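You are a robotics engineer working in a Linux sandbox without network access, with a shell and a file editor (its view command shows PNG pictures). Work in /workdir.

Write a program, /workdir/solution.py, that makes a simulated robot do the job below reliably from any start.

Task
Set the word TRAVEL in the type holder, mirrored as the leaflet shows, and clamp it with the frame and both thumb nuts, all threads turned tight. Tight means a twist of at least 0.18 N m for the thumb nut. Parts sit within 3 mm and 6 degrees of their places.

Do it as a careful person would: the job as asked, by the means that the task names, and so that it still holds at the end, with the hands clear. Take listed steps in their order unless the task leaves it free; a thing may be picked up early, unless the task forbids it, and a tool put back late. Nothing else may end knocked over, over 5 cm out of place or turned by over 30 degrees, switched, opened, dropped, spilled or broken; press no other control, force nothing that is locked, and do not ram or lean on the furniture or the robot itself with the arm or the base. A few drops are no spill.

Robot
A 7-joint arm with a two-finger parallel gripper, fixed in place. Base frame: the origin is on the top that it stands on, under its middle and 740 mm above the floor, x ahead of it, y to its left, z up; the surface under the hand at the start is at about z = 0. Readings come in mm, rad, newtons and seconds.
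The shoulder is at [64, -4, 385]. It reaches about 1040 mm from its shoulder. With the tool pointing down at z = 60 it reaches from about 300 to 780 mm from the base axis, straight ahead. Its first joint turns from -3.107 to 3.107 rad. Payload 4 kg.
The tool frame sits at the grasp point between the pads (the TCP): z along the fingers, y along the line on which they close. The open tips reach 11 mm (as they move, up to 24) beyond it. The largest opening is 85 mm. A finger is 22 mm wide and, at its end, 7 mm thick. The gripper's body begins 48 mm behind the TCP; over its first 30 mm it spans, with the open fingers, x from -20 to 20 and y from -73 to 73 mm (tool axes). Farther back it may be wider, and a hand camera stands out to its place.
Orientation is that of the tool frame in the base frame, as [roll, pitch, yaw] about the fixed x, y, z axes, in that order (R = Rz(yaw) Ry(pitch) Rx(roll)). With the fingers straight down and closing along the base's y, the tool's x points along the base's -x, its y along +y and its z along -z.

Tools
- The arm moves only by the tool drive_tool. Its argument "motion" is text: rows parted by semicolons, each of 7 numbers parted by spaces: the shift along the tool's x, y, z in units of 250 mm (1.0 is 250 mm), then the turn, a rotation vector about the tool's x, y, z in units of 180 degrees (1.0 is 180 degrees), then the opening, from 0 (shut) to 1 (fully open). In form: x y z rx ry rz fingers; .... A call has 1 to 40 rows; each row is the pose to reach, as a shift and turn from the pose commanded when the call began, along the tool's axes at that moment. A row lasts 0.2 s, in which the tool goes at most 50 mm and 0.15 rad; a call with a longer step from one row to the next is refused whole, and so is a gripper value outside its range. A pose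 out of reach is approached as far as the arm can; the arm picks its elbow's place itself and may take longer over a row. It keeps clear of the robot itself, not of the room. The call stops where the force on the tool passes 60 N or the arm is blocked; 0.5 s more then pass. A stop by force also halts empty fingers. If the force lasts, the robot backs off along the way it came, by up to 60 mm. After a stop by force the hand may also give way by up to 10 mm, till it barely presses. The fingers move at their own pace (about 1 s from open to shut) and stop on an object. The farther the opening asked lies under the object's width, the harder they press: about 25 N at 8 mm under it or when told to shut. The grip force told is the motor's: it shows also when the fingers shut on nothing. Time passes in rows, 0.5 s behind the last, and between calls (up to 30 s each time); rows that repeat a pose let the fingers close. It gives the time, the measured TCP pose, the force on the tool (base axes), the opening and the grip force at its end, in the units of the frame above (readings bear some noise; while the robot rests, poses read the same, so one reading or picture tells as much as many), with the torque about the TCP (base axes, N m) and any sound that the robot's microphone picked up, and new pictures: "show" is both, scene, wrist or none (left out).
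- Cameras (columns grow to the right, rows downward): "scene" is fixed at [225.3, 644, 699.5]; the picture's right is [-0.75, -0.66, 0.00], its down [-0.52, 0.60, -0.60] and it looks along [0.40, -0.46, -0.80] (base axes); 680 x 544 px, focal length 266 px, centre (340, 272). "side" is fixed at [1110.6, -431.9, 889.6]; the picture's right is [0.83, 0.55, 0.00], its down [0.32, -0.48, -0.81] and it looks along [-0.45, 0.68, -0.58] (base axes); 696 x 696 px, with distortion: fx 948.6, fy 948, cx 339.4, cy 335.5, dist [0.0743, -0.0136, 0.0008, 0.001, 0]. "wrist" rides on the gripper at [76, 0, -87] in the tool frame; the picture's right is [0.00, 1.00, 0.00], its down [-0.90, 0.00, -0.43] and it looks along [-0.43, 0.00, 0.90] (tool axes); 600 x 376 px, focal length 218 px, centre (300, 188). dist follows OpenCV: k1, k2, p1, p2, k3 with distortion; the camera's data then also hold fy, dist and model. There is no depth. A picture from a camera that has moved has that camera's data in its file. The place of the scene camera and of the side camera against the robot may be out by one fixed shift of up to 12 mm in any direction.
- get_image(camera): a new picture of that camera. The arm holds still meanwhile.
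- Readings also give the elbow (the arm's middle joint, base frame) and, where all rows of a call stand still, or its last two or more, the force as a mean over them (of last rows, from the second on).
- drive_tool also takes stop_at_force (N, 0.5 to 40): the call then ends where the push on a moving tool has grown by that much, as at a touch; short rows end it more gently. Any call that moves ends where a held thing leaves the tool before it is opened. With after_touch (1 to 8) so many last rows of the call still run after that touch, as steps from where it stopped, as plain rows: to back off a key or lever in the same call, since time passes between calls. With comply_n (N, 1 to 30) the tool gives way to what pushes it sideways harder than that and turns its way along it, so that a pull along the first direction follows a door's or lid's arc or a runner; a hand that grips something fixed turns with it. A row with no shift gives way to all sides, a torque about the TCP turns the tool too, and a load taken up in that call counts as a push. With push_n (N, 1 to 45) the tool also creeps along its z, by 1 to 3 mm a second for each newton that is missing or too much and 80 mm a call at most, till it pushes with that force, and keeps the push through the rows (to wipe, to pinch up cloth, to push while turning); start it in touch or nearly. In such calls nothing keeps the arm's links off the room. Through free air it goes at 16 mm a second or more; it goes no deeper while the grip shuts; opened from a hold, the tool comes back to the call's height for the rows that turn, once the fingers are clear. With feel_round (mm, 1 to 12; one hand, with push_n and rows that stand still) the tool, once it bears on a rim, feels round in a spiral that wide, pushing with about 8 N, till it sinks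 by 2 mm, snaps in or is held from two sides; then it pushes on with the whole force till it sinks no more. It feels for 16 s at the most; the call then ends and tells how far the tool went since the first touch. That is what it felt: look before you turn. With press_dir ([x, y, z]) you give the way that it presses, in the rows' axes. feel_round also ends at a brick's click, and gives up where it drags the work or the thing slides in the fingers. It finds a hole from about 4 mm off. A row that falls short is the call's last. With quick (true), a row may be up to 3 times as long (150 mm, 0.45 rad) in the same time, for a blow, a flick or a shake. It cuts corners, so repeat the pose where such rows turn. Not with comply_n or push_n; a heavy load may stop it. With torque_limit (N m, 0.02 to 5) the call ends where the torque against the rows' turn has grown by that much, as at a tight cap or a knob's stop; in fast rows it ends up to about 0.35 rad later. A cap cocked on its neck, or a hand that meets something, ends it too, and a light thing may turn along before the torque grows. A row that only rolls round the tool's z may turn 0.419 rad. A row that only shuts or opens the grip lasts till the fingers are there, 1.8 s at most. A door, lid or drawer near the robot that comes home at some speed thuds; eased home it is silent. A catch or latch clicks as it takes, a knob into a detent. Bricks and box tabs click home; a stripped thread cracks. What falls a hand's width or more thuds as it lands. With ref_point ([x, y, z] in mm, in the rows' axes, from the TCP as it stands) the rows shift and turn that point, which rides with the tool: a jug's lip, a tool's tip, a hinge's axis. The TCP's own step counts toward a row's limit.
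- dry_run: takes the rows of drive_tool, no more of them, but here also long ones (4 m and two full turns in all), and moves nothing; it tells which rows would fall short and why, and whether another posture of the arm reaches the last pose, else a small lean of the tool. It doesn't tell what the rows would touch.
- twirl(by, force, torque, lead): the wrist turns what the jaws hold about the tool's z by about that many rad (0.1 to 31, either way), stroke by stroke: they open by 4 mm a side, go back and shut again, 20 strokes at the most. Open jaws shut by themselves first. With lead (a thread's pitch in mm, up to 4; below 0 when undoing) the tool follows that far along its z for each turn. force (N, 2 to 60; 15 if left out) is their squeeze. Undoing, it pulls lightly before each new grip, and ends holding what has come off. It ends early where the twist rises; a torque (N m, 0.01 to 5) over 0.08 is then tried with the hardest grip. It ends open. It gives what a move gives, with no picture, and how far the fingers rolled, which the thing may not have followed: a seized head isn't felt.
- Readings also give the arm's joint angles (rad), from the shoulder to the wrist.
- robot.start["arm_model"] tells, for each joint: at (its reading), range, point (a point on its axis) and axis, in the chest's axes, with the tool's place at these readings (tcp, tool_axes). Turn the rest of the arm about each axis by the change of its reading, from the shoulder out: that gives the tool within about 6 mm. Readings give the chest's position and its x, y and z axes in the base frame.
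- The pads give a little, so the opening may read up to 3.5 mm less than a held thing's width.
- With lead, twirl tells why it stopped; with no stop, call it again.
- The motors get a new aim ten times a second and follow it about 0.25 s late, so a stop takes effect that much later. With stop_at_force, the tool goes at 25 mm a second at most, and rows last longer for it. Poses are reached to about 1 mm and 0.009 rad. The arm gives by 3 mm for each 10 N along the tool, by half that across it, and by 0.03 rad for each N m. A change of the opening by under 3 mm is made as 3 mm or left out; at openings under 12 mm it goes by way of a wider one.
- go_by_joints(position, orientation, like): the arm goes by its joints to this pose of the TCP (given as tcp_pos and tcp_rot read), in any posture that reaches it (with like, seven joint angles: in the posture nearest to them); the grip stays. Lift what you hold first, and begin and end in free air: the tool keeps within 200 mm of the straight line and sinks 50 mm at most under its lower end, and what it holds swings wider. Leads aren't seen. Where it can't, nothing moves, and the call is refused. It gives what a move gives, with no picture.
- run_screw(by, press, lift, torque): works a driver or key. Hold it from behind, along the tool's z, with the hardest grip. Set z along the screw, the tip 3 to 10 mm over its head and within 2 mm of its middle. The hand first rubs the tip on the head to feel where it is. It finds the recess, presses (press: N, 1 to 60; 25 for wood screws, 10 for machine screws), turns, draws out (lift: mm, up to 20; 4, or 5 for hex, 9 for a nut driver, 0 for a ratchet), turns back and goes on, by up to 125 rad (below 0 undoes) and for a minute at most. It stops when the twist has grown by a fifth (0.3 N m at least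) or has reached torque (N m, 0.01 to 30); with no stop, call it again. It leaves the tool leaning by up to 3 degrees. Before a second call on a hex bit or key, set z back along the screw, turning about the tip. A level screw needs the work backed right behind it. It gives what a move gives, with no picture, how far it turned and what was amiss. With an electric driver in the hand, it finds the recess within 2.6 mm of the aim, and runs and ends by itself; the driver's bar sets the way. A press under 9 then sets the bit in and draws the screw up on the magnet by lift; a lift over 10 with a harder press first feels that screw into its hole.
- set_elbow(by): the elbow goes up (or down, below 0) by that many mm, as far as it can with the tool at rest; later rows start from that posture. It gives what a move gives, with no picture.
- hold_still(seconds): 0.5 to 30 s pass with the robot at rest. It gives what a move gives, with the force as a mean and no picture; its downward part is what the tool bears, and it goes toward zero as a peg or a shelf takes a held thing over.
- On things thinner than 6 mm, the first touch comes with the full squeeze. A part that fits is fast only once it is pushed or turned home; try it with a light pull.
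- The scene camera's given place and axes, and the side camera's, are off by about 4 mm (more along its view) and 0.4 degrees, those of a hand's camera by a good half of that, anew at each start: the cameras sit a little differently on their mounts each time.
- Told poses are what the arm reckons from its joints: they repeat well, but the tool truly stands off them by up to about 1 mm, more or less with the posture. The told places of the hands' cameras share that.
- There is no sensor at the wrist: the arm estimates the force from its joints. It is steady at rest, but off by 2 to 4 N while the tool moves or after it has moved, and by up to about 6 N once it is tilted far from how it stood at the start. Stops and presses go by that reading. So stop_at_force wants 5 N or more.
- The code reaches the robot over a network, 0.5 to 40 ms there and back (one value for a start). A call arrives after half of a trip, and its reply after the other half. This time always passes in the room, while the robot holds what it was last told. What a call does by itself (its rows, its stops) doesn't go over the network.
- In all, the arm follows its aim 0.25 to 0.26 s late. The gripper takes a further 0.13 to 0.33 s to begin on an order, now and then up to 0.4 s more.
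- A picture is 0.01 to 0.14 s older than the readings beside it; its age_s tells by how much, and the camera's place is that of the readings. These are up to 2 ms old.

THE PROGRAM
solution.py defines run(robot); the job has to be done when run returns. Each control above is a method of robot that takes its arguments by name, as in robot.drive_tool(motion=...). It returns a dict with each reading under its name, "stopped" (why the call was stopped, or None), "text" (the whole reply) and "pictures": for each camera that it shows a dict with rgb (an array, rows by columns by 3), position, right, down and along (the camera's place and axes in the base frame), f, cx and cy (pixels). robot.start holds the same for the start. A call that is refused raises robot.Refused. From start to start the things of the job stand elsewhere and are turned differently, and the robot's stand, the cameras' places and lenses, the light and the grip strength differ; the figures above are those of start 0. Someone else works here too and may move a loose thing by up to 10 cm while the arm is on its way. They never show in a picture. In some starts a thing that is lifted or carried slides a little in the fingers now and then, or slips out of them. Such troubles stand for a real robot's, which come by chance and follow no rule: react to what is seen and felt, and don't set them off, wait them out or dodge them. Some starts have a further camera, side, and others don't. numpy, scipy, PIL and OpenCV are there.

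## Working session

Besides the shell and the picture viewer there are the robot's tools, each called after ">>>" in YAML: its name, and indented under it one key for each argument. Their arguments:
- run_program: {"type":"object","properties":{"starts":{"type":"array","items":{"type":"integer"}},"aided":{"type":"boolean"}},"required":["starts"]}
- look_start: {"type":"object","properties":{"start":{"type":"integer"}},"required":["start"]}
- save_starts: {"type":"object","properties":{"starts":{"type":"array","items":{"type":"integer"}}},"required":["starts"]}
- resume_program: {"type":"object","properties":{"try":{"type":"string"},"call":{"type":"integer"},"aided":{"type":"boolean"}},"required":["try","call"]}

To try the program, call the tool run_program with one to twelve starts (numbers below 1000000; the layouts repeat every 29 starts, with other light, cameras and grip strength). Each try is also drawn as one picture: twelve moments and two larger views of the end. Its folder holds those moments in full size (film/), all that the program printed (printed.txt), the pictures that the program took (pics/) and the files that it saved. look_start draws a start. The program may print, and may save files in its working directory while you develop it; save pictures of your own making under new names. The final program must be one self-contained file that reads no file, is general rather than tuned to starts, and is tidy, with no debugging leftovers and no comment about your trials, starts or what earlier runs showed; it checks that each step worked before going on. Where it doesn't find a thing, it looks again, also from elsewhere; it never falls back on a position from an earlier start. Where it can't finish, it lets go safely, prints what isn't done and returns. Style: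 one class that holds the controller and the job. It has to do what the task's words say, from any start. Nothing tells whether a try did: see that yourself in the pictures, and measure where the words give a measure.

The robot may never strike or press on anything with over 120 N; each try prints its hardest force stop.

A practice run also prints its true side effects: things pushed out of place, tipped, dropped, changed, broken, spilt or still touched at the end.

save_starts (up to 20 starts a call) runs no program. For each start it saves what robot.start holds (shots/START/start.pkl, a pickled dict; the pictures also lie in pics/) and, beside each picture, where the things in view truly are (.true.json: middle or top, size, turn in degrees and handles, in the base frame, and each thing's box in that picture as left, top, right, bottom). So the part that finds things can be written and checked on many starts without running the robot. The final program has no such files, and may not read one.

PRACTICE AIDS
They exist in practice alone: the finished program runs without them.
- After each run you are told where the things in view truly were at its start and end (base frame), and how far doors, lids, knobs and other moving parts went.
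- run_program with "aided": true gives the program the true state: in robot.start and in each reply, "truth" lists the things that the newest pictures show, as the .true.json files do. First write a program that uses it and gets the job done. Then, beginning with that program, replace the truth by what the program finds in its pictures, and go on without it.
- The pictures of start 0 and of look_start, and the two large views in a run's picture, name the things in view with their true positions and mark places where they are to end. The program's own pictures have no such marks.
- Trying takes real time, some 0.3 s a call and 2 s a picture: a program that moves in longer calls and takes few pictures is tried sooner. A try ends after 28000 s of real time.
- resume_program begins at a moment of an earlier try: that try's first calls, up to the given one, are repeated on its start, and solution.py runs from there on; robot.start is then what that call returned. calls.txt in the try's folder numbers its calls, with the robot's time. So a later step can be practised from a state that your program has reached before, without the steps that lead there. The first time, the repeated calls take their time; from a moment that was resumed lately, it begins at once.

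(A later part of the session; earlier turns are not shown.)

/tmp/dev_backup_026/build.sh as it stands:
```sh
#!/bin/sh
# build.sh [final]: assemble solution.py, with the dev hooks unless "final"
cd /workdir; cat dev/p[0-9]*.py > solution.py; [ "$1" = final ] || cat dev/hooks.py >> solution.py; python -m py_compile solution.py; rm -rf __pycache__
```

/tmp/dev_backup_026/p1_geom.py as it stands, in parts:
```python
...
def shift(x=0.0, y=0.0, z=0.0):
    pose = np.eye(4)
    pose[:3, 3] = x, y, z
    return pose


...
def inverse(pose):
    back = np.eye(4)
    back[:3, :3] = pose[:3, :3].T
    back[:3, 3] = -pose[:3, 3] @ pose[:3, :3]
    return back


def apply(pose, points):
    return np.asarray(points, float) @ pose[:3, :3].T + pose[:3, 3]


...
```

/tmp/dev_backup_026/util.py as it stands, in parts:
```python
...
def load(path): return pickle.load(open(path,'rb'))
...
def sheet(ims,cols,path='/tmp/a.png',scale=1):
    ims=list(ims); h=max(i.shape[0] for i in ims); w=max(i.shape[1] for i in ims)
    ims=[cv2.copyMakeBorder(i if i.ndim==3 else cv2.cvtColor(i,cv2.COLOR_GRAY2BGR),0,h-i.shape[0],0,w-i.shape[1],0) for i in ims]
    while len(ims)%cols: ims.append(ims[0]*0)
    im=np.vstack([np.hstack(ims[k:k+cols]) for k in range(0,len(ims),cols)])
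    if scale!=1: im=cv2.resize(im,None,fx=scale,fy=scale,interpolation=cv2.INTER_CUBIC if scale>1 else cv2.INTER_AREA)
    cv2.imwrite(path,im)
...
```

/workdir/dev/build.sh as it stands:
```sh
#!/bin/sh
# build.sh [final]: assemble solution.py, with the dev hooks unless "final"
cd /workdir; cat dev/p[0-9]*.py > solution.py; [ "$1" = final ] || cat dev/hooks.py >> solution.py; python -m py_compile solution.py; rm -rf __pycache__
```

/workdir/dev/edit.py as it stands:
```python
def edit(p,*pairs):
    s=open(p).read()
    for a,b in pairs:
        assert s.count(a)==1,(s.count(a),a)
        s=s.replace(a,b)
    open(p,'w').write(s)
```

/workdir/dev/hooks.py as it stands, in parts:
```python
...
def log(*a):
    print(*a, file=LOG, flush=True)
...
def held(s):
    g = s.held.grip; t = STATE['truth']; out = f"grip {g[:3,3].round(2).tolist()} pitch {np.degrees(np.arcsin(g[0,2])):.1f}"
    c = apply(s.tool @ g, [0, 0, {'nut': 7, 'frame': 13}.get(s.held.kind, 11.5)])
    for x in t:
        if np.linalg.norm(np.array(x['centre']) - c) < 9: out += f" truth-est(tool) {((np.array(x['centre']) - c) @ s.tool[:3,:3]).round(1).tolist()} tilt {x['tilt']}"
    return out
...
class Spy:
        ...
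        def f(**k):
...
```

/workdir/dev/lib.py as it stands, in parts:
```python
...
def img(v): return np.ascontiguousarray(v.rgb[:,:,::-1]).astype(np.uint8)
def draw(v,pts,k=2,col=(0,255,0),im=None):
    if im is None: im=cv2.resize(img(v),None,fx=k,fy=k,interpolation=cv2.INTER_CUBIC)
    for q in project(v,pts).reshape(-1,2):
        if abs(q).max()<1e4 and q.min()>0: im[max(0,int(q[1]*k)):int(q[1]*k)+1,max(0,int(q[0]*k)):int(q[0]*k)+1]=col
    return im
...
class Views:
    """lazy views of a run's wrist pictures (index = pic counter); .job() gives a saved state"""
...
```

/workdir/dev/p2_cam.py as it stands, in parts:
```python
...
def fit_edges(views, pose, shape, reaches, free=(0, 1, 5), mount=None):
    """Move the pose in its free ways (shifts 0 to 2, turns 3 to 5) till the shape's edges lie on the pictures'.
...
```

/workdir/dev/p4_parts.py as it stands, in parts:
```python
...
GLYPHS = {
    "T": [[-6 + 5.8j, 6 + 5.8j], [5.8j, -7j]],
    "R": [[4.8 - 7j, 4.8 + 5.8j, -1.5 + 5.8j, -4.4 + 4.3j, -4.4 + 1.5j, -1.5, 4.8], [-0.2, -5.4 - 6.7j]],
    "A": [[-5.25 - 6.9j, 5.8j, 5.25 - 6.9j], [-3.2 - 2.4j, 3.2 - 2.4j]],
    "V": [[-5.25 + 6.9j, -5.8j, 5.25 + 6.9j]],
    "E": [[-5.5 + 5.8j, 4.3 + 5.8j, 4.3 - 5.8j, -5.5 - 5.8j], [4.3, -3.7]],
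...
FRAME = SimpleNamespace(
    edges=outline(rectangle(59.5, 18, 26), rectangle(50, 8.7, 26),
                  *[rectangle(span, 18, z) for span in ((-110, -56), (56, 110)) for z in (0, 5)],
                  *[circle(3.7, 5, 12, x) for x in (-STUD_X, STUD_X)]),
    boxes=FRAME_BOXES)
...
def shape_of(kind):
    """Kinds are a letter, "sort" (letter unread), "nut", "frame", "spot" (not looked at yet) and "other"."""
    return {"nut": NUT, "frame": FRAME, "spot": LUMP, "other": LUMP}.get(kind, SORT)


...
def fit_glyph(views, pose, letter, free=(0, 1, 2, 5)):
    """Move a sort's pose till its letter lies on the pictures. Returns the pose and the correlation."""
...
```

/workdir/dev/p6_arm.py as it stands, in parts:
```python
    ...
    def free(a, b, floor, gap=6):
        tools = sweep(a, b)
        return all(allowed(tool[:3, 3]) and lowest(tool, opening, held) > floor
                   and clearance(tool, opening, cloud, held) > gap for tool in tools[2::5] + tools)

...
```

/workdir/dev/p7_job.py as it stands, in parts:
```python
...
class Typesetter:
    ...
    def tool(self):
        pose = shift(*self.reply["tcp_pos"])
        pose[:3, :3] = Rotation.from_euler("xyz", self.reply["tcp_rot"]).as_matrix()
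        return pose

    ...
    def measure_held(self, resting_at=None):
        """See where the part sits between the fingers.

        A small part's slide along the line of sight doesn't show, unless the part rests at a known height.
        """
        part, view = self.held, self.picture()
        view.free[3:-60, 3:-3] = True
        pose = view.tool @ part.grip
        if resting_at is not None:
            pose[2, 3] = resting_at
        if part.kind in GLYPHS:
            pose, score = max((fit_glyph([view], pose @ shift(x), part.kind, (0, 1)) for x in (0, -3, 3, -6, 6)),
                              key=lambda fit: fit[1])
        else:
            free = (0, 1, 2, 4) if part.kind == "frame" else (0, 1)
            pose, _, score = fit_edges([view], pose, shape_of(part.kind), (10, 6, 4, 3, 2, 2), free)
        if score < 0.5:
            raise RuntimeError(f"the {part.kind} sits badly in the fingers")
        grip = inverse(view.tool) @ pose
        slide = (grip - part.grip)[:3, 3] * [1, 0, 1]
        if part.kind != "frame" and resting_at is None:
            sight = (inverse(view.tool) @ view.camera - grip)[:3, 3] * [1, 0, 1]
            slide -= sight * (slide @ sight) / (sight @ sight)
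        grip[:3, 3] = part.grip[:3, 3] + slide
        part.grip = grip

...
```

```bash
cd /workdir && awk '/^lay_frame/{f=1} /^start_nut/{f=0} f' runs/035_start210/log.txt | cut -c1-200
```

```text
lay_frame [] t=379 call=201 pic=59
  fetch [frame, <(4, 4)>] t=379 call=201 pic=59
    find [frame] t=379 call=201 pic=59
      examine_frame [<frame [-169.1, -171.9, 0.0] 179.1>] t=379 call=201 pic=59
      -> [<frame [-169.1, -172.3, 0.0] -0.9>] 
    -> <frame [-169.1, -172.3, 0.0] -0.9> 
    pick [<frame [-169.1, -172.3, 0.0] -0.9>, [628.1, 231.1, 42.1, 89.1, 0.0], 36, 48] t=384 call=205 pic=61
      feel [[0, 0, -32.00]] t=392 call=207 pic=61
      -> -0.30 tcp(H) [-169.2, -172.2, 41.8] F(H) [1.6, -1.6, -0.8] w 48.4 
  measure_held [] t=400 call=211 pic=61
  -> None grip [7.33, 0.0, 45.06] pitch 0.0
  feel [[0, 0, -21.10]] t=401 call=213 pic=62
  -> 17.64 tcp(H) [-7.2, 0.1, 83.7] F(H) [0.2, -0.3, -2.0] w 36.0 stopped in row 6: the force on the tool 
  measure_held [] t=403 call=215 pic=62
  -> None grip [3.53, 0.0, 44.24] pitch -1.4
  feel [[0, 0, -20.97]] t=404 call=217 pic=63
      STOP stopped in row 5: the held thing left the tool; the commanded pose is now the measured one 22.8
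  !! feel: the frame has left the fingers
!! lay_frame: the frame has left the fingers
recover [] t=406 call=218 pic=63
lay_frame [] t=407 call=219 pic=63
  fetch [frame, <(4, 4)>] t=407 call=219 pic=63
    find [frame] t=407 call=219 pic=63
      examine_frame [<frame [1.2, 0.0, 35.7] 0.1>] t=407 call=219 pic=63
      -> [<frame [0.2, -1.0, 28.2] 179.9>] 
    -> <frame [0.2, -1.0, 28.2] 179.9> 
    shift_part [<frame [0.2, -1.0, 28.2] 179.9>, <(4, 4)>] t=415 call=224 pic=65
      pick [<frame [0.2, -1.0, 28.2] 179.9>, [451.2, 400.2, 71.6, 89.9, 0.0], 36, 53.20] t=422 call=228 pic=67
        feel [[0, 0, -32.00]] t=430 call=230 pic=67
        -> -0.04 tcp(H) [-0.2, 4.3, 71.6] F(H) [-0.2, -0.2, 1.3] w 53.2 
      !! pick: the fingers didn't get hold of the frame
    !! shift_part: the fingers didn't get hold of the frame
  !! fetch: the fingers didn't get hold of the frame
!! lay_frame: the fingers didn't get hold of the frame
recover [] t=437 call=233 pic=67
lay_frame [] t=438 call=234 pic=67
  fetch [frame, <(4, 4)>] t=438 call=234 pic=67
    find [frame] t=438 call=234 pic=67
      examine_frame [<frame [0.2, -1.0, 28.2] 179.9>] t=438 call=234 pic=67
      -> [<frame [0.6, -0.8, 29.0] -179.9>] 
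    -> <frame [0.6, -0.8, 29.0] -179.9> 
    shift_part [<frame [0.6, -0.8, 29.0] -179.9>, <(4, 4)>] t=446 call=239 pic=69
      pick [<frame [0.6, -0.8, 29.0] -179.9>, [450.2, 430.7, 71.8, 90.0, -15.0], 36, 53.80] t=452 call=243 pic=71
        feel [[0, 0, -32.00]] t=460 call=245 pic=71
        -> -0.16 tcp(H) [30.5, 5.5, 71.6] F(H) [1.1, 0.3, 0.4] w 54.0 
      set_down [[533.0, 82.0, 48.1, 0.0, -15.0]] t=466 call=248 pic=71
        feel [[0, 0, -37.84]] t=469 call=250 pic=71
        -> 3.76 tcp(H) [-318.2, -77.2, 47.9] F(H) [1.2, -0.1, -0.3] w 35.6 stopped in row 3: the force on the tool 
        release [] t=476 call=252 pic=71
        -> <frame [-324.6, -47.2, 5.2] 90.2> tcp(H) [-318.5, -77.6, 78.0] F(H) [2.1, -0.6, -0.9] w 44.8 
    find [frame] t=479 call=254 pic=71
      examine_frame [<frame [-324.6, -47.2, 5.2] 90.2>] t=479 call=254 pic=71
      -> [<frame [-321.6, -48.2, 0.0] 91.0>] 
    -> <frame [-321.6, -48.2, 0.0] 91.0> 
    pick [<frame [-321.6, -48.2, 0.0] 91.0>, [504.1, 78.5, 42.1, 1.1, 0.0], 36, 48] t=487 call=259 pic=73
      feel [[0, 0, -32.00]] t=495 call=261 pic=73
      -> 0.00 tcp(H) [-321.8, -48.0, 42.1] F(H) [0.6, -0.1, 0.1] w 48.9 
  measure_held [] t=506 call=266 pic=73
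  -> None grip [-1.02, 0.0, 43.2] pitch -0.0
  feel [[0, 0, -20.94]] t=507 call=268 pic=74
  -> 2.20 tcp(H) [1.2, -0.4, 66.4] F(H) [0.4, 1.1, 1.6] w 36.0 
  release [] t=510 call=269 pic=74
  -> <frame [0.1, -0.4, 23.2] 179.9> tcp(H) [0.7, -0.2, 94.4] F(H) [1.2, 0.9, -0.4] w 44.4 
check_holder [] t=513 call=271 pic=74
-> None row [<T [40.3, 0.7, 30.0] -0.1>, <R [24.2, 0.7, 30.0] 0.0>, <A [8.2, 0.9, 30.0] -0.1>, <V [-7.9, 0.7, 30.0] -0.2>, <E [-23.9, 0.5, 30.0] -0.1>, <L [-40.0, 0.6, 30.0] 0.0>] frame <frame [1.1, -
```

```bash
cd /workdir && ls runs/035_start210/pics | sed -n 118,132p; python - <<'E'
exec(open('/workdir/dev/lib.py').read())
import pickle
V=Views('035_start210')
H=pickle.load(open('runs/035_start210/held.pkl','rb'))
ims=[]
for h in H:
    if h['kind']=='frame':
        print(h['pic'],h['grip'][:3,3].round(1))
        v=V[h['pic']]
        v.camera=h['camera']
        im=img(v)
        ims.append(im)
for k in (64,65): ims.append(img(V[k]))
sheet(ims,2)
E
sed -n 1,40p dev/lib.py
```

```text
214_wrist.png
224_wrist.json
224_wrist.png
235_wrist.json
235_wrist.png
237_wrist.json
237_wrist.png
239_wrist.json
239_wrist.png
241_wrist.json
241_wrist.png
249_wrist.json
249_wrist.png
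253_wrist.json
253_wrist.png
62 [ 0.2  0.  41.8]
63 [ 7.3  0.  45.1]
74 [ 0.1  0.  42.3]
import sys,glob,os,pickle,time,json; sys.path.insert(0,'/workdir/dev')
from util import sheet,load,loadpic,dataset,DATA
for _f in sorted(glob.glob('/workdir/dev/p[0-9]*.py')): exec(compile(open(_f).read(),_f,'exec'))
def toolpose(tcp,rot):
    T=shift(*tcp); T[:3,:3]=Rotation.from_euler('xyz',rot).as_matrix(); return T
def views_of(run):
    m=dataset(run); V=[]
    for t in m['tags']:
        v=make_view(t['pic'],toolpose(t['tcp'],t['rot']),85); v.tag=t['tag']; v.info=t['info']; V.append(v)
    c=run+'/calib.pkl'
    if os.path.exists(c):
        m['holder'],m['mount']=load(c)
        for v in V: v.camera=v.told@m['mount']
    return m,V
def logview(r):
    v=make_view(r['pictures']['wrist'],toolpose(r['tcp_pos'],r['tcp_rot']),r['gripper_width']); v.tag=r['tag']; return v
def img(v): return np.ascontiguousarray(v.rgb[:,:,::-1]).astype(np.uint8)
def draw(v,pts,k=2,col=(0,255,0),im=None):
    if im is None: im=cv2.resize(img(v),None,fx=k,fy=k,interpolation=cv2.INTER_CUBIC)
    for q in project(v,pts).reshape(-1,2):
        if abs(q).max()<1e4 and q.min()>0: im[max(0,int(q[1]*k)):int(q[1]*k)+1,max(0,int(q[0]*k)):int(q[0]*k)+1]=col
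    return im
def xyy(T): return np.round([*T[:3,3],heading(T[:3,0])],1)
np.set_printoptions(suppress=True,linewidth=200,precision=2)
def wood_of(V,H):
    pts=apply(H,grid(spread(-400,200,10),spread(-150,100,10),[0]))
    return np.median(np.vstack([sample(v.colour,project(v,pts[in_sight(v,pts)])) for v in V if v.tag=='survey']),0)
def true_holder(s):
    import layouts
    T=layouts.things(s); c,hy,_,_=layouts.holder(T); return T,level(c[0],c[1],0,hy)
_AM=pickle.load(open('/workdir/shots/0/start.pkl','rb'))
def fk(q,start=_AM):
    m=start['arm_model']; T=np.eye(4)
    for p,ax,at,a in zip(m['point'],m['axis'],m['at'],q):
        p=np.array(p,float); T=T@shift(*p)@turn(*(np.array(ax)*np.degrees(a-at)))@shift(*-p)
    E=shift(*m['tcp']); E[:3,:3]=np.array(m['tool_axes']).T
    return shift(*start['chest position'])@T@E
def run_views(run,mount=None):
    """views of a run's wrist pictures (index = pic counter; 0 = start)"""
    V=[]; seat=None
```

View /tmp/a.png

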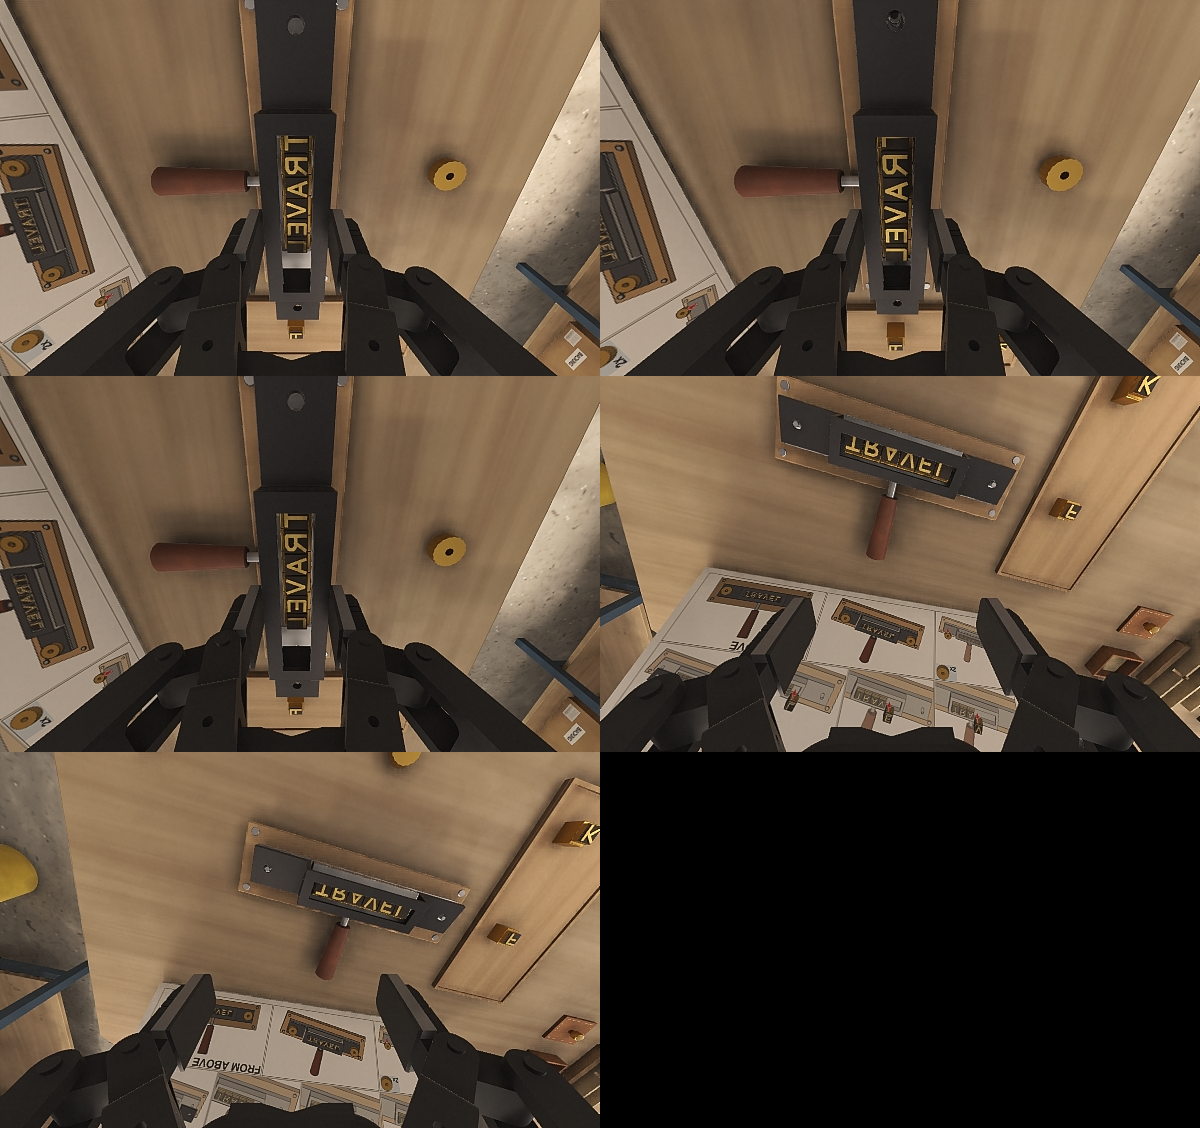

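```bash
cd /workdir && cat > /tmp/t.py <<'E'
exec(open('/workdir/dev/lib.py').read())
import pickle
V=Views('035_start210')
H=pickle.load(open('runs/035_start210/held.pkl','rb'))
ims=[]
for h in H:
    if h['kind']=='frame':
        v=V[h['pic']]
        v.camera=h['camera']; v.tool=h['tool']
        v.free[3:-60, 3:-3] = True
        pose=v.tool@h['grip']
        for dx,dz in ((0,0),(-4,0),(4,0),(0,4),(-4,4),(4,4)):
            g=shift(dx,0,dz)@h['grip']
            p,_,sc=fit_edges([v],v.tool@g,FRAME,(10,6,4,3,2,2),(0,1,2,4))
            gg=inverse(v.tool)@p
            print(h['pic'],dx,dz,gg[:3,3].round(1),np.degrees(np.arcsin(gg[0,2])).round(1),round(sc,2))
            if (dx,dz)==(0,0): p0=p
        e=FRAME.edges if hasattr(FRAME,'edges') else None
        im=draw(v,apply(p0,e[:,:3]),3)
        ims.append(im[:, 650:1150])
sheet(ims,3)
E
python /tmp/t.py; grep -n "^def fit_edges" -A52 dev/p3_holder.py dev/p2_cam.py | cut -d- -f3- | cut -c1-130; grep -n "^FRAME" -A12 dev/p*.py | cut -c1-150
```

```text
62 0 0 [ 7.3  0.7 45.1] 0.0 0.64
62 -4 0 [-0.6  0.7 44.7] 0.4 0.8
62 4 0 [ 7.3  0.7 45.1] 0.0 0.64
62 0 4 [-0.6  0.7 44.7] 0.4 0.8
62 -4 4 [-1.2  0.7 44.9] 0.0 0.77
62 4 4 [-0.6  0.7 44.7] 0.4 0.8
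63 0 0 [ 3.5  0.6 44.2] -1.4 0.65
63 -4 0 [ 0.2  0.6 44.7] -2.3 0.75
63 4 0 [ 8.4  0.7 43.4] -0.1 0.5
63 0 4 [ 2.4  0.6 44.4] -1.7 0.68
63 -4 4 [ 0.1  0.6 44.7] -2.3 0.75
63 4 4 [ 8.4  0.7 43.4] -0.1 0.5
74 0 0 [-1.   0.7 43.2] -0.0 0.79
74 -4 0 [-1.   0.7 43.2] -0.0 0.79
74 4 0 [ 7.1  0.7 43.4] -0.3 0.63
74 0 4 [-1.   0.7 43.2] -0.0 0.79
74 -4 4 [-7.7  0.7 43.2] -0.1 0.68
74 4 4 [-1.   0.7 43.2] -0.0 0.79
dev/p2_cam.py:117:def fit_edges(views, pose, shape, reaches, free=(0, 1, 5), mount=None):
    """Move the pose in its free ways (shifts 0 to 2, turns 3 to 5) till the shape's edges lie on the pictures'.

    With a mount (three shifts and three turns), the camera's seat on the hand is fitted as well.
    Returns the pose, the mount and the share of the visible edge points that lie on a picture's edge.
    """
    free, share = list(free), 0.0

    def moved(x):
        values = np.zeros(6)
        values[free] = x[:len(free)]
        return pose @ nudge(values)

    def misfit(x):
        there, seat = moved(x), x[len(free):]
        errors = [((project(view, apply(there, points), view.told @ nudge(seat) if len(seat) else None) - pixels)
                   * normals).sum(1) for view, (points, pixels, normals, _) in zip(views, matches)]
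        return np.concatenate(errors + [0.02 * x[:len(free)], 0.05 * seat[:3], 0.5 * seat[3:]])

    for reach in reaches:
        matches = [match_edges(view, pose, shape, reach) for view in views]
        if sum(len(match[0]) for match in matches) < 8:
            return pose, mount, 0.0
        result = least_squares(misfit, np.r_[np.zeros(len(free)), [] if mount is None else mount],
                               loss="soft_l1" if reach > 2 else "cauchy", f_scale=0.2 * min(reach, 4), max_nfev=15)
        pose = moved(result.x)
        share = np.mean(abs(result.fun) < 0.7) * np.mean([match[3] for match in matches if match[3]])
        if mount is not None:
            mount = result.x[len(free):]
            for view in views:
                view.camera = view.told @ nudge(mount)
    return pose, mount, share
dev/p4_parts.py:45:FRAME_BOXES = ([box(59.5, span, (22, 26)) for span in ((-18, -8.7), (8.7, 18))]
dev/p4_parts.py-46-               + [box(sorted((side * a, side * b)), 18, z) for side in (-1, 1)
dev/p4_parts.py-47-                  for a, b, z in ((50, 59.5, (22, 26)), (55, 59.5, (0, 26)), (55, 110, (0, 5)))])
dev/p4_parts.py:48:FRAME = SimpleNamespace(
dev/p4_parts.py-49-    edges=outline(rectangle(59.5, 18, 26), rectangle(50, 8.7, 26),
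dev/p4_parts.py-50-                  *[rectangle(span, 18, z) for span in ((-110, -56), (56, 110)) for z in (0, 5)],
dev/p4_parts.py-51-                  *[circle(3.7, 5, 12, x) for x in (-STUD_X, STUD_X)]),
dev/p4_parts.py-52-    boxes=FRAME_BOXES)
dev/p4_parts.py-53-LUMP = SimpleNamespace(boxes=[box(x, y, (0, 29)) for x, y in ((15, 7), (11, 11), (7, 15))])
dev/p4_parts.py-54-SORT.cloud, NUT.cloud, FRAME.cloud, LUMP.cloud = (skin(shape.boxes, 4) for shape in (SORT, NUT, FRAME, LUMP))
dev/p4_parts.py-55-
dev/p4_parts.py-56-
dev/p4_parts.py-57-def shape_of(kind):
dev/p4_parts.py-58-    """Kinds are a letter, "sort" (letter unread), "nut", "frame", "spot" (not looked at yet) and "other"."""
dev/p4_parts.py-59-    return {"nut": NUT, "frame": FRAME, "spot": LUMP, "other": LUMP}.get(kind, SORT)
dev/p4_parts.py-60-
```

```bash
cd /workdir && cat > dev/heldtest.py <<'E'
exec(open('/workdir/dev/lib.py').read())
import pickle,gc
out=[]
for d in sorted(glob.glob('/workdir/runs/0[23]*_start*')):
    if not os.path.exists(d+'/held.pkl') or int(os.path.basename(d)[:3]) not in (24,25,26,27,28,30,32,35): continue
    try: V=Views(os.path.basename(d)); H=pickle.load(open(d+'/held.pkl','rb'))
    except Exception as e: print(d,e); continue
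    for h in H:
        if h['kind'] not in ('frame','nut'): continue
        try: v=V[h['pic']]
        except Exception as e: continue
        v.camera=h['camera']; v.tool=h['tool']; v.free[3:-60,3:-3]=True
        free=(0,1,2,4) if h['kind']=='frame' else (0,1)
        st=[(0,0),(-4,0),(4,0),(-8,0),(8,0),(0,4),(-4,4),(4,4)] if h['kind']=='frame' else [(0,0),(-3,0),(3,0),(-6,0),(6,0)]
        fits=[]
        for dx,dz in st:
            p,_,sc=fit_edges([v],v.tool@shift(dx,0,dz)@h['grip'],shape_of(h['kind']),(10,6,4,3,2,2),free)
            fits.append((sc,(inverse(v.tool)@p)[:3,3],p))
        best=max(fits,key=lambda f:f[0]); tr=None
        for x in h['truth'] or []:
            if h['kind'] in x['name']:
                c=apply(best[2],[0,0,13 if h['kind']=='frame' else 7]); e=(np.array(x['centre'])-c)
                if np.linalg.norm(e)<14: tr=(e@v.tool[:3,:3])
        out.append((os.path.basename(d),h['pic'],h['kind'],fits[0][0],best[0],np.linalg.norm(fits[0][1]-best[1]),tr,sorted([(round(f[0],2),round(f[1][0],1)) for f in fits])[::-1]))
    gc.collect()
pickle.dump(out,open('/tmp/held.pkl','wb'))
for k in ('frame','nut'):
    o=[x for x in out if x[2]==k]; print(k,len(o),'score min/med',min(x[4] for x in o),np.median([x[4] for x in o]))
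    T=np.array([x[6] for x in o if x[6] is not None]); print(' truth err mean',T.mean(0),'sd',T.std(0),'max',abs(T).max(0))
    for x in o:
        if x[5]>1.5 or x[4]<0.6 or (x[6] is not None and abs(x[6][0])>2.5): print('  ',x[0],x[1],round(x[3],2),round(x[4],2),round(x[5],1),x[6])
E
timeout 570 python dev/heldtest.py
```

```text
frame 68 score min/med 0.21386452241715398 0.7893108698473291
 truth err mean [ 0.8  -0.17 -1.16] sd [0.78 0.75 0.9 ] max [2.57 1.57 3.63]
   024_start28 76 0.82 0.82 0.0 [ 2.57 -0.5  -0.46]
   025_start58 76 0.64 0.81 7.4 [ 1.52  0.27 -1.68]
   025_start58 77 0.66 0.72 1.8 [ 1.98 -0.27 -1.67]
   025_start65 63 0.61 0.79 8.1 [ 2.28 -0.28 -3.63]
   025_start65 64 0.69 0.79 2.8 [ 2.14 -0.31 -2.79]
   030_start114 68 0.65 0.75 3.1 [ 1.12 -0.44 -1.86]
   030_start116 80 0.58 0.72 7.3 [ 1.13  0.7  -1.83]
   030_start116 81 0.61 0.69 3.6 [ 0.69  0.16 -1.64]
   030_start116 82 0.6 0.68 3.6 [ 1.14  0.81 -2.14]
   030_start116 83 0.57 0.73 7.2 [ 1.08  1.07 -1.62]
   030_start94 64 0.68 0.88 8.9 [ 0.94  0.93 -1.36]
   032_start131 175 0.2 0.21 7.3 None
   032_start137 267 0.52 0.52 0.1 [ 0.87 -1.32 -2.57]
   032_start137 268 0.48 0.48 0.0 [-0.92 -0.66  0.56]
   032_start137 273 0.52 0.52 0.0 [ 0.14 -1.57 -0.73]
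   032_start137 274 0.46 0.46 0.0 [-0.5  -1.57  0.08]
   032_start137 280 0.41 0.45 3.4 [ 0.02 -0.66 -0.02]
   032_start137 285 0.52 0.52 0.0 [ 0.2  -0.97 -1.76]
   032_start137 286 0.44 0.47 3.4 [ 0.91 -1.33 -2.28]
   032_start137 291 0.59 0.59 0.0 [-0.4  -0.66 -0.5 ]
   032_start137 292 0.49 0.49 0.0 [ 0.25 -0.94 -0.56]
   032_start137 298 0.46 0.49 3.0 [-0.38 -1.06 -0.88]
   032_start137 303 0.53 0.56 3.4 [ 0.14 -0.35 -0.81]
   032_start137 304 0.52 0.53 0.1 [-0.79 -0.68  0.23]
   035_start210 62 0.64 0.8 7.9 None
   035_start210 63 0.65 0.75 3.4 None
nut 192 score min/med 0.3438914027149321 0.8484935897435898
 truth err mean [0.29 0.05 0.05] sd [0.85 0.63 1.12] max [3.1  1.48 3.93]
   026_start71 101 0.45 0.45 0.0 [ 3.04 -1.24 -3.11]
   026_start71 106 0.53 0.53 0.0 [ 0.01 -0.82 -3.43]
   026_start71 107 0.47 0.57 5.1 [ 0.25 -0.65 -3.93]
   026_start71 113 0.38 0.38 0.0 [ 2.3  -0.36 -2.88]
   026_start71 118 0.59 0.59 0.0 [-0.48 -0.05 -3.79]
   026_start71 119 0.34 0.34 0.0 [ 2.68 -0.75 -3.81]
   026_start71 124 0.45 0.45 0.0 [ 2.61 -1.33 -3.53]
   030_start116 89 0.44 0.44 0.0 [-3.1  -0.12  3.9 ]
```

```bash
cd /workdir && python - <<'E'
import glob,re,os
for d in sorted(glob.glob('runs/0[23]*_start*/log.txt')):
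    n=int(d.split('/')[1][:3])
    if n not in (24,25,26,27,28,30,35): continue
    L=open(d).read().split('\n'); cur=None; out=[]
    for i,l in enumerate(L):
        if re.match(r'^[a-z]',l): cur=l.split()[0]; out.append([cur,[]])
        if l.startswith('  feel') and cur in('lay_frame',):
            m=re.search(r'-> (-?[\d.]+) tcp\(H\) \[([^\]]*)\]',L[i+1]); 
            if m: out[-1][1].append((float(m[1]),m[2]))
    o=[x[1] for x in out if x[0]=='lay_frame' and x[1]]
    if any(len(x)>1 for x in o) or len(o)>1: print(d.split('/')[1],o)
E
```

```text
025_start58 [[(16.26, '-5.7, -0.1, 81.7'), (1.66, '1.3, -0.4, 65.9')]]
025_start65 [[(15.31, '-5.6, -0.2, 81.4'), (0.53, '1.1, -0.1, 65.6')]]
030_start116 [[(16.06, '-5.2, -0.2, 81.8'), (13.69, '-0.5, 0.3, 77.9'), (13.36, '-1.0, 1.5, 77.7'), (16.06, '-5.7, -0.4, 81.4'), (1.12, '2.0, -1.4, 65.8')]]
030_start94 [[(17.11, '-8.1, -0.5, 82.2'), (1.43, '2.1, 0.5, 66.5')]]
035_start210 [[(17.64, '-7.2, 0.1, 83.7')], [(2.2, '1.2, -0.4, 66.4')]]
```

```bash
cd /workdir && python - <<'E'
exec(open('dev/edit.py').read())
edit('dev/p7_job.py',('''        if part.kind in GLYPHS:
            pose, score = max((fit_glyph([view], pose @ shift(x), part.kind, (0, 1)) for x in (0, -3, 3, -6, 6)),
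                              key=lambda fit: fit[1])
        else:
            free = (0, 1, 2, 4) if part.kind == "frame" else (0, 1)
            pose, _, score = fit_edges([view], pose, shape_of(part.kind), (10, 6, 4, 3, 2, 2), free)
''','''        starts = [shift(*(x * view.tool[:3, 0])) @ pose for x in (0, -3, 3, -6, 6)]
        if part.kind in GLYPHS:
            fits = [fit_glyph([view], start, part.kind, (0, 1)) for start in starts]
        else:
            free = (0, 1, 2, 4) if part.kind == "frame" else (0, 1)
            fits = [fit_edges([view], start, shape_of(part.kind), (10, 6, 4, 3, 2, 2), free)[::2] for start in starts]
        pose, score = max(fits, key=lambda fit: fit[1])
'''))
E
sed -i 's/st=\[(0,0),(-4,0).*if h/st=[(0,0),(-3,0),(3,0),(-6,0),(6,0)] if h/; s/if h\[.kind.\] not in (.frame.,.nut.)/if h["kind"]!="frame"/; s/for k in (.frame.,.nut.)/for k in ("frame",)/' dev/heldtest.py; timeout 570 python dev/heldtest.py | grep -v 032_; grep -n "def setting_grips" -A22 dev/p*.py | cut -d- -f3-
```

```text
frame 68 score min/med 0.2138157894736842 0.7900893212691094
 truth err mean [ 0.77 -0.17 -1.1 ] sd [0.8  0.75 0.91] max [2.57 1.57 3.63]
   024_start28 76 0.82 0.82 0.0 [ 2.57 -0.5  -0.46]
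   025_start58 76 0.64 0.81 7.4 [ 1.52  0.27 -1.68]
   025_start58 77 0.66 0.72 1.8 [ 1.98 -0.27 -1.67]
   025_start65 63 0.61 0.79 8.1 [ 2.29 -0.28 -3.63]
   025_start65 64 0.69 0.79 2.8 [ 2.14 -0.31 -2.79]
   030_start114 68 0.65 0.75 3.1 [ 1.12 -0.44 -1.86]
   030_start116 80 0.58 0.72 7.3 [ 1.13  0.7  -1.82]
   030_start116 81 0.61 0.69 3.7 [ 0.77  0.15 -1.44]
   030_start116 82 0.6 0.68 3.6 [ 1.14  0.81 -2.15]
   030_start116 83 0.57 0.72 7.2 [ 1.08  1.07 -1.61]
   030_start94 64 0.68 0.87 8.9 [ 0.94  0.93 -1.36]
   035_start210 62 0.64 0.8 7.9 None
   035_start210 63 0.65 0.76 3.4 None
dev/p6_arm.py:225:def setting_grips(part):
    """Ways to take an upright part from straight above, fit for putting it in its place: cost, stance and width."""
    if part.kind == "frame":
        ways = [(cost, x, 19, yaw, 36) for cost, x in ((0, 0), (2, -15), (2, 15)) for yaw in (0, 180)]
    elif part.kind == "nut":
        ways = [(cost, 0, z, yaw, 26) for cost, z in ((0, 3.5), (4, 7)) for yaw in range(0, 360, 15)]
    else:
        ways = [(cost, -5.5, z, yaw, 20) for cost, z in ((0, 9.5), (2, 11.3), (6, 13.2)) for yaw in (0, 180)]
    return [(cost, stance_of(part.pose @ level(x, 0, z + finger_tip(width), yaw) @ turn(x=180)), width)
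            for cost, x, z, yaw, width in ways]
```

```bash
cd /workdir && sh dev/build.sh && cat > dev/mine.py <<'E'
import glob,re,sys
for d in sorted(glob.glob(f'/workdir/runs/{sys.argv[1]}_start*/log.txt')):
    L=open(d).read().split('\n'); steps=[]
    for l in L:
        if re.match(r'^[a-z]',l): steps.append([l,[]])
        elif steps: steps[-1][1].append(l)
    out=[]
    for k,(h,b) in enumerate(steps):
        n=h.split()[0]; c=lambda p: sum(bool(re.match(p,l)) for l in b)
        pic=lambda s:int(re.search(r'pic=(\d+)',s)[1])
        call=re.search(r'call=(\d+)',h)[1]
        note=[]
        m=c(r'  measure_held')
        if n in('set_sort','lay_frame') and m>1: note.append(f'{m} descents')
        if n=='start_nut' and m>2: note.append(f'{m-1} tries')
        if n=='tighten_nut' and c(r'\s+twirl')>4: note.append(f"{c(r'\s+twirl')} spells")
        if n=='check_holder' and k+1<len(steps) and pic(steps[k+1][0])-pic(h)>2: note.append('relook')
        s=c(r'\s+survey')
        if s>(1 if not any('survey' in ''.join(x[1]) for x in steps[:k]) else 0): note.append(f'{s} surveys')
        if c(r'\s+shift_part'): note.append(f"{c(r'\s+shift_part')} shifts")
        for p in ('REFUSED','ARM-LEAF','STOP'):
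            if c(r'\s+'+p): note.append(p)
        if note: out.append(f"{n}@{call}: "+', '.join(note))
    print(d.split('/')[-2],' | '.join(out))
E
python dev/mine.py 035; python dev/mine.py 030
```

```text
035_start203 lay_frame@204: 1 shifts | start_nut@246: 1 shifts | tighten_nut@354: 8 spells
035_start204 set_sort@172: 1 shifts | set_sort@236: 1 surveys, 1 shifts
035_start205 set_sort@91: 1 surveys
035_start206 set_sort@126: STOP | lay_frame@218: 1 shifts | start_nut@314: 1 shifts
035_start207 set_sort@99: 1 surveys
035_start208 set_sort@81: 1 shifts | set_sort@184: 1 shifts, REFUSED | start_nut@327: 1 shifts
035_start209 set_sort@182: 1 shifts | start_nut@317: 1 shifts
035_start210 lay_frame@201: 2 descents, STOP | lay_frame@219: 1 shifts | lay_frame@234: 1 shifts | start_nut@328: 1 shifts
035_start211 set_sort@188: 1 surveys | lay_frame@235: 1 shifts, REFUSED | start_nut@331: 1 shifts
035_start212 start_nut@289: 1 shifts, STOP | start_nut@330: 2 shifts
030_start109 set_sort@83: 1 surveys | start_nut@341: 1 shifts
030_start114 start_nut@286: 1 shifts
030_start116 set_sort@21: STOP | set_sort@128: 1 shifts | lay_frame@241: 1 shifts, STOP | lay_frame@269: 5 descents | start_nut@384: 1 shifts
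030_start120 set_sort@177: STOP
030_start121 set_sort@63: 1 shifts | set_sort@142: 1 surveys | set_sort@209: 1 shifts | start_nut@300: STOP | start_nut@323: 1 shifts | start_nut@403: 1 surveys, REFUSED | start_nut@442: 1 surveys | start_nut@483: 1 surveys | start_nut@533: 2 surveys | start_nut@595: 1 surveys, 2 shifts
030_start80 start_nut@278: 1 shifts | tighten_nut@329: 6 spells
030_start92 set_sort@63: 1 shifts | set_sort@170: 1 shifts, REFUSED | start_nut@317: 1 shifts
030_start94 lay_frame@203: 2 descents | start_nut@280: 1 shifts
```

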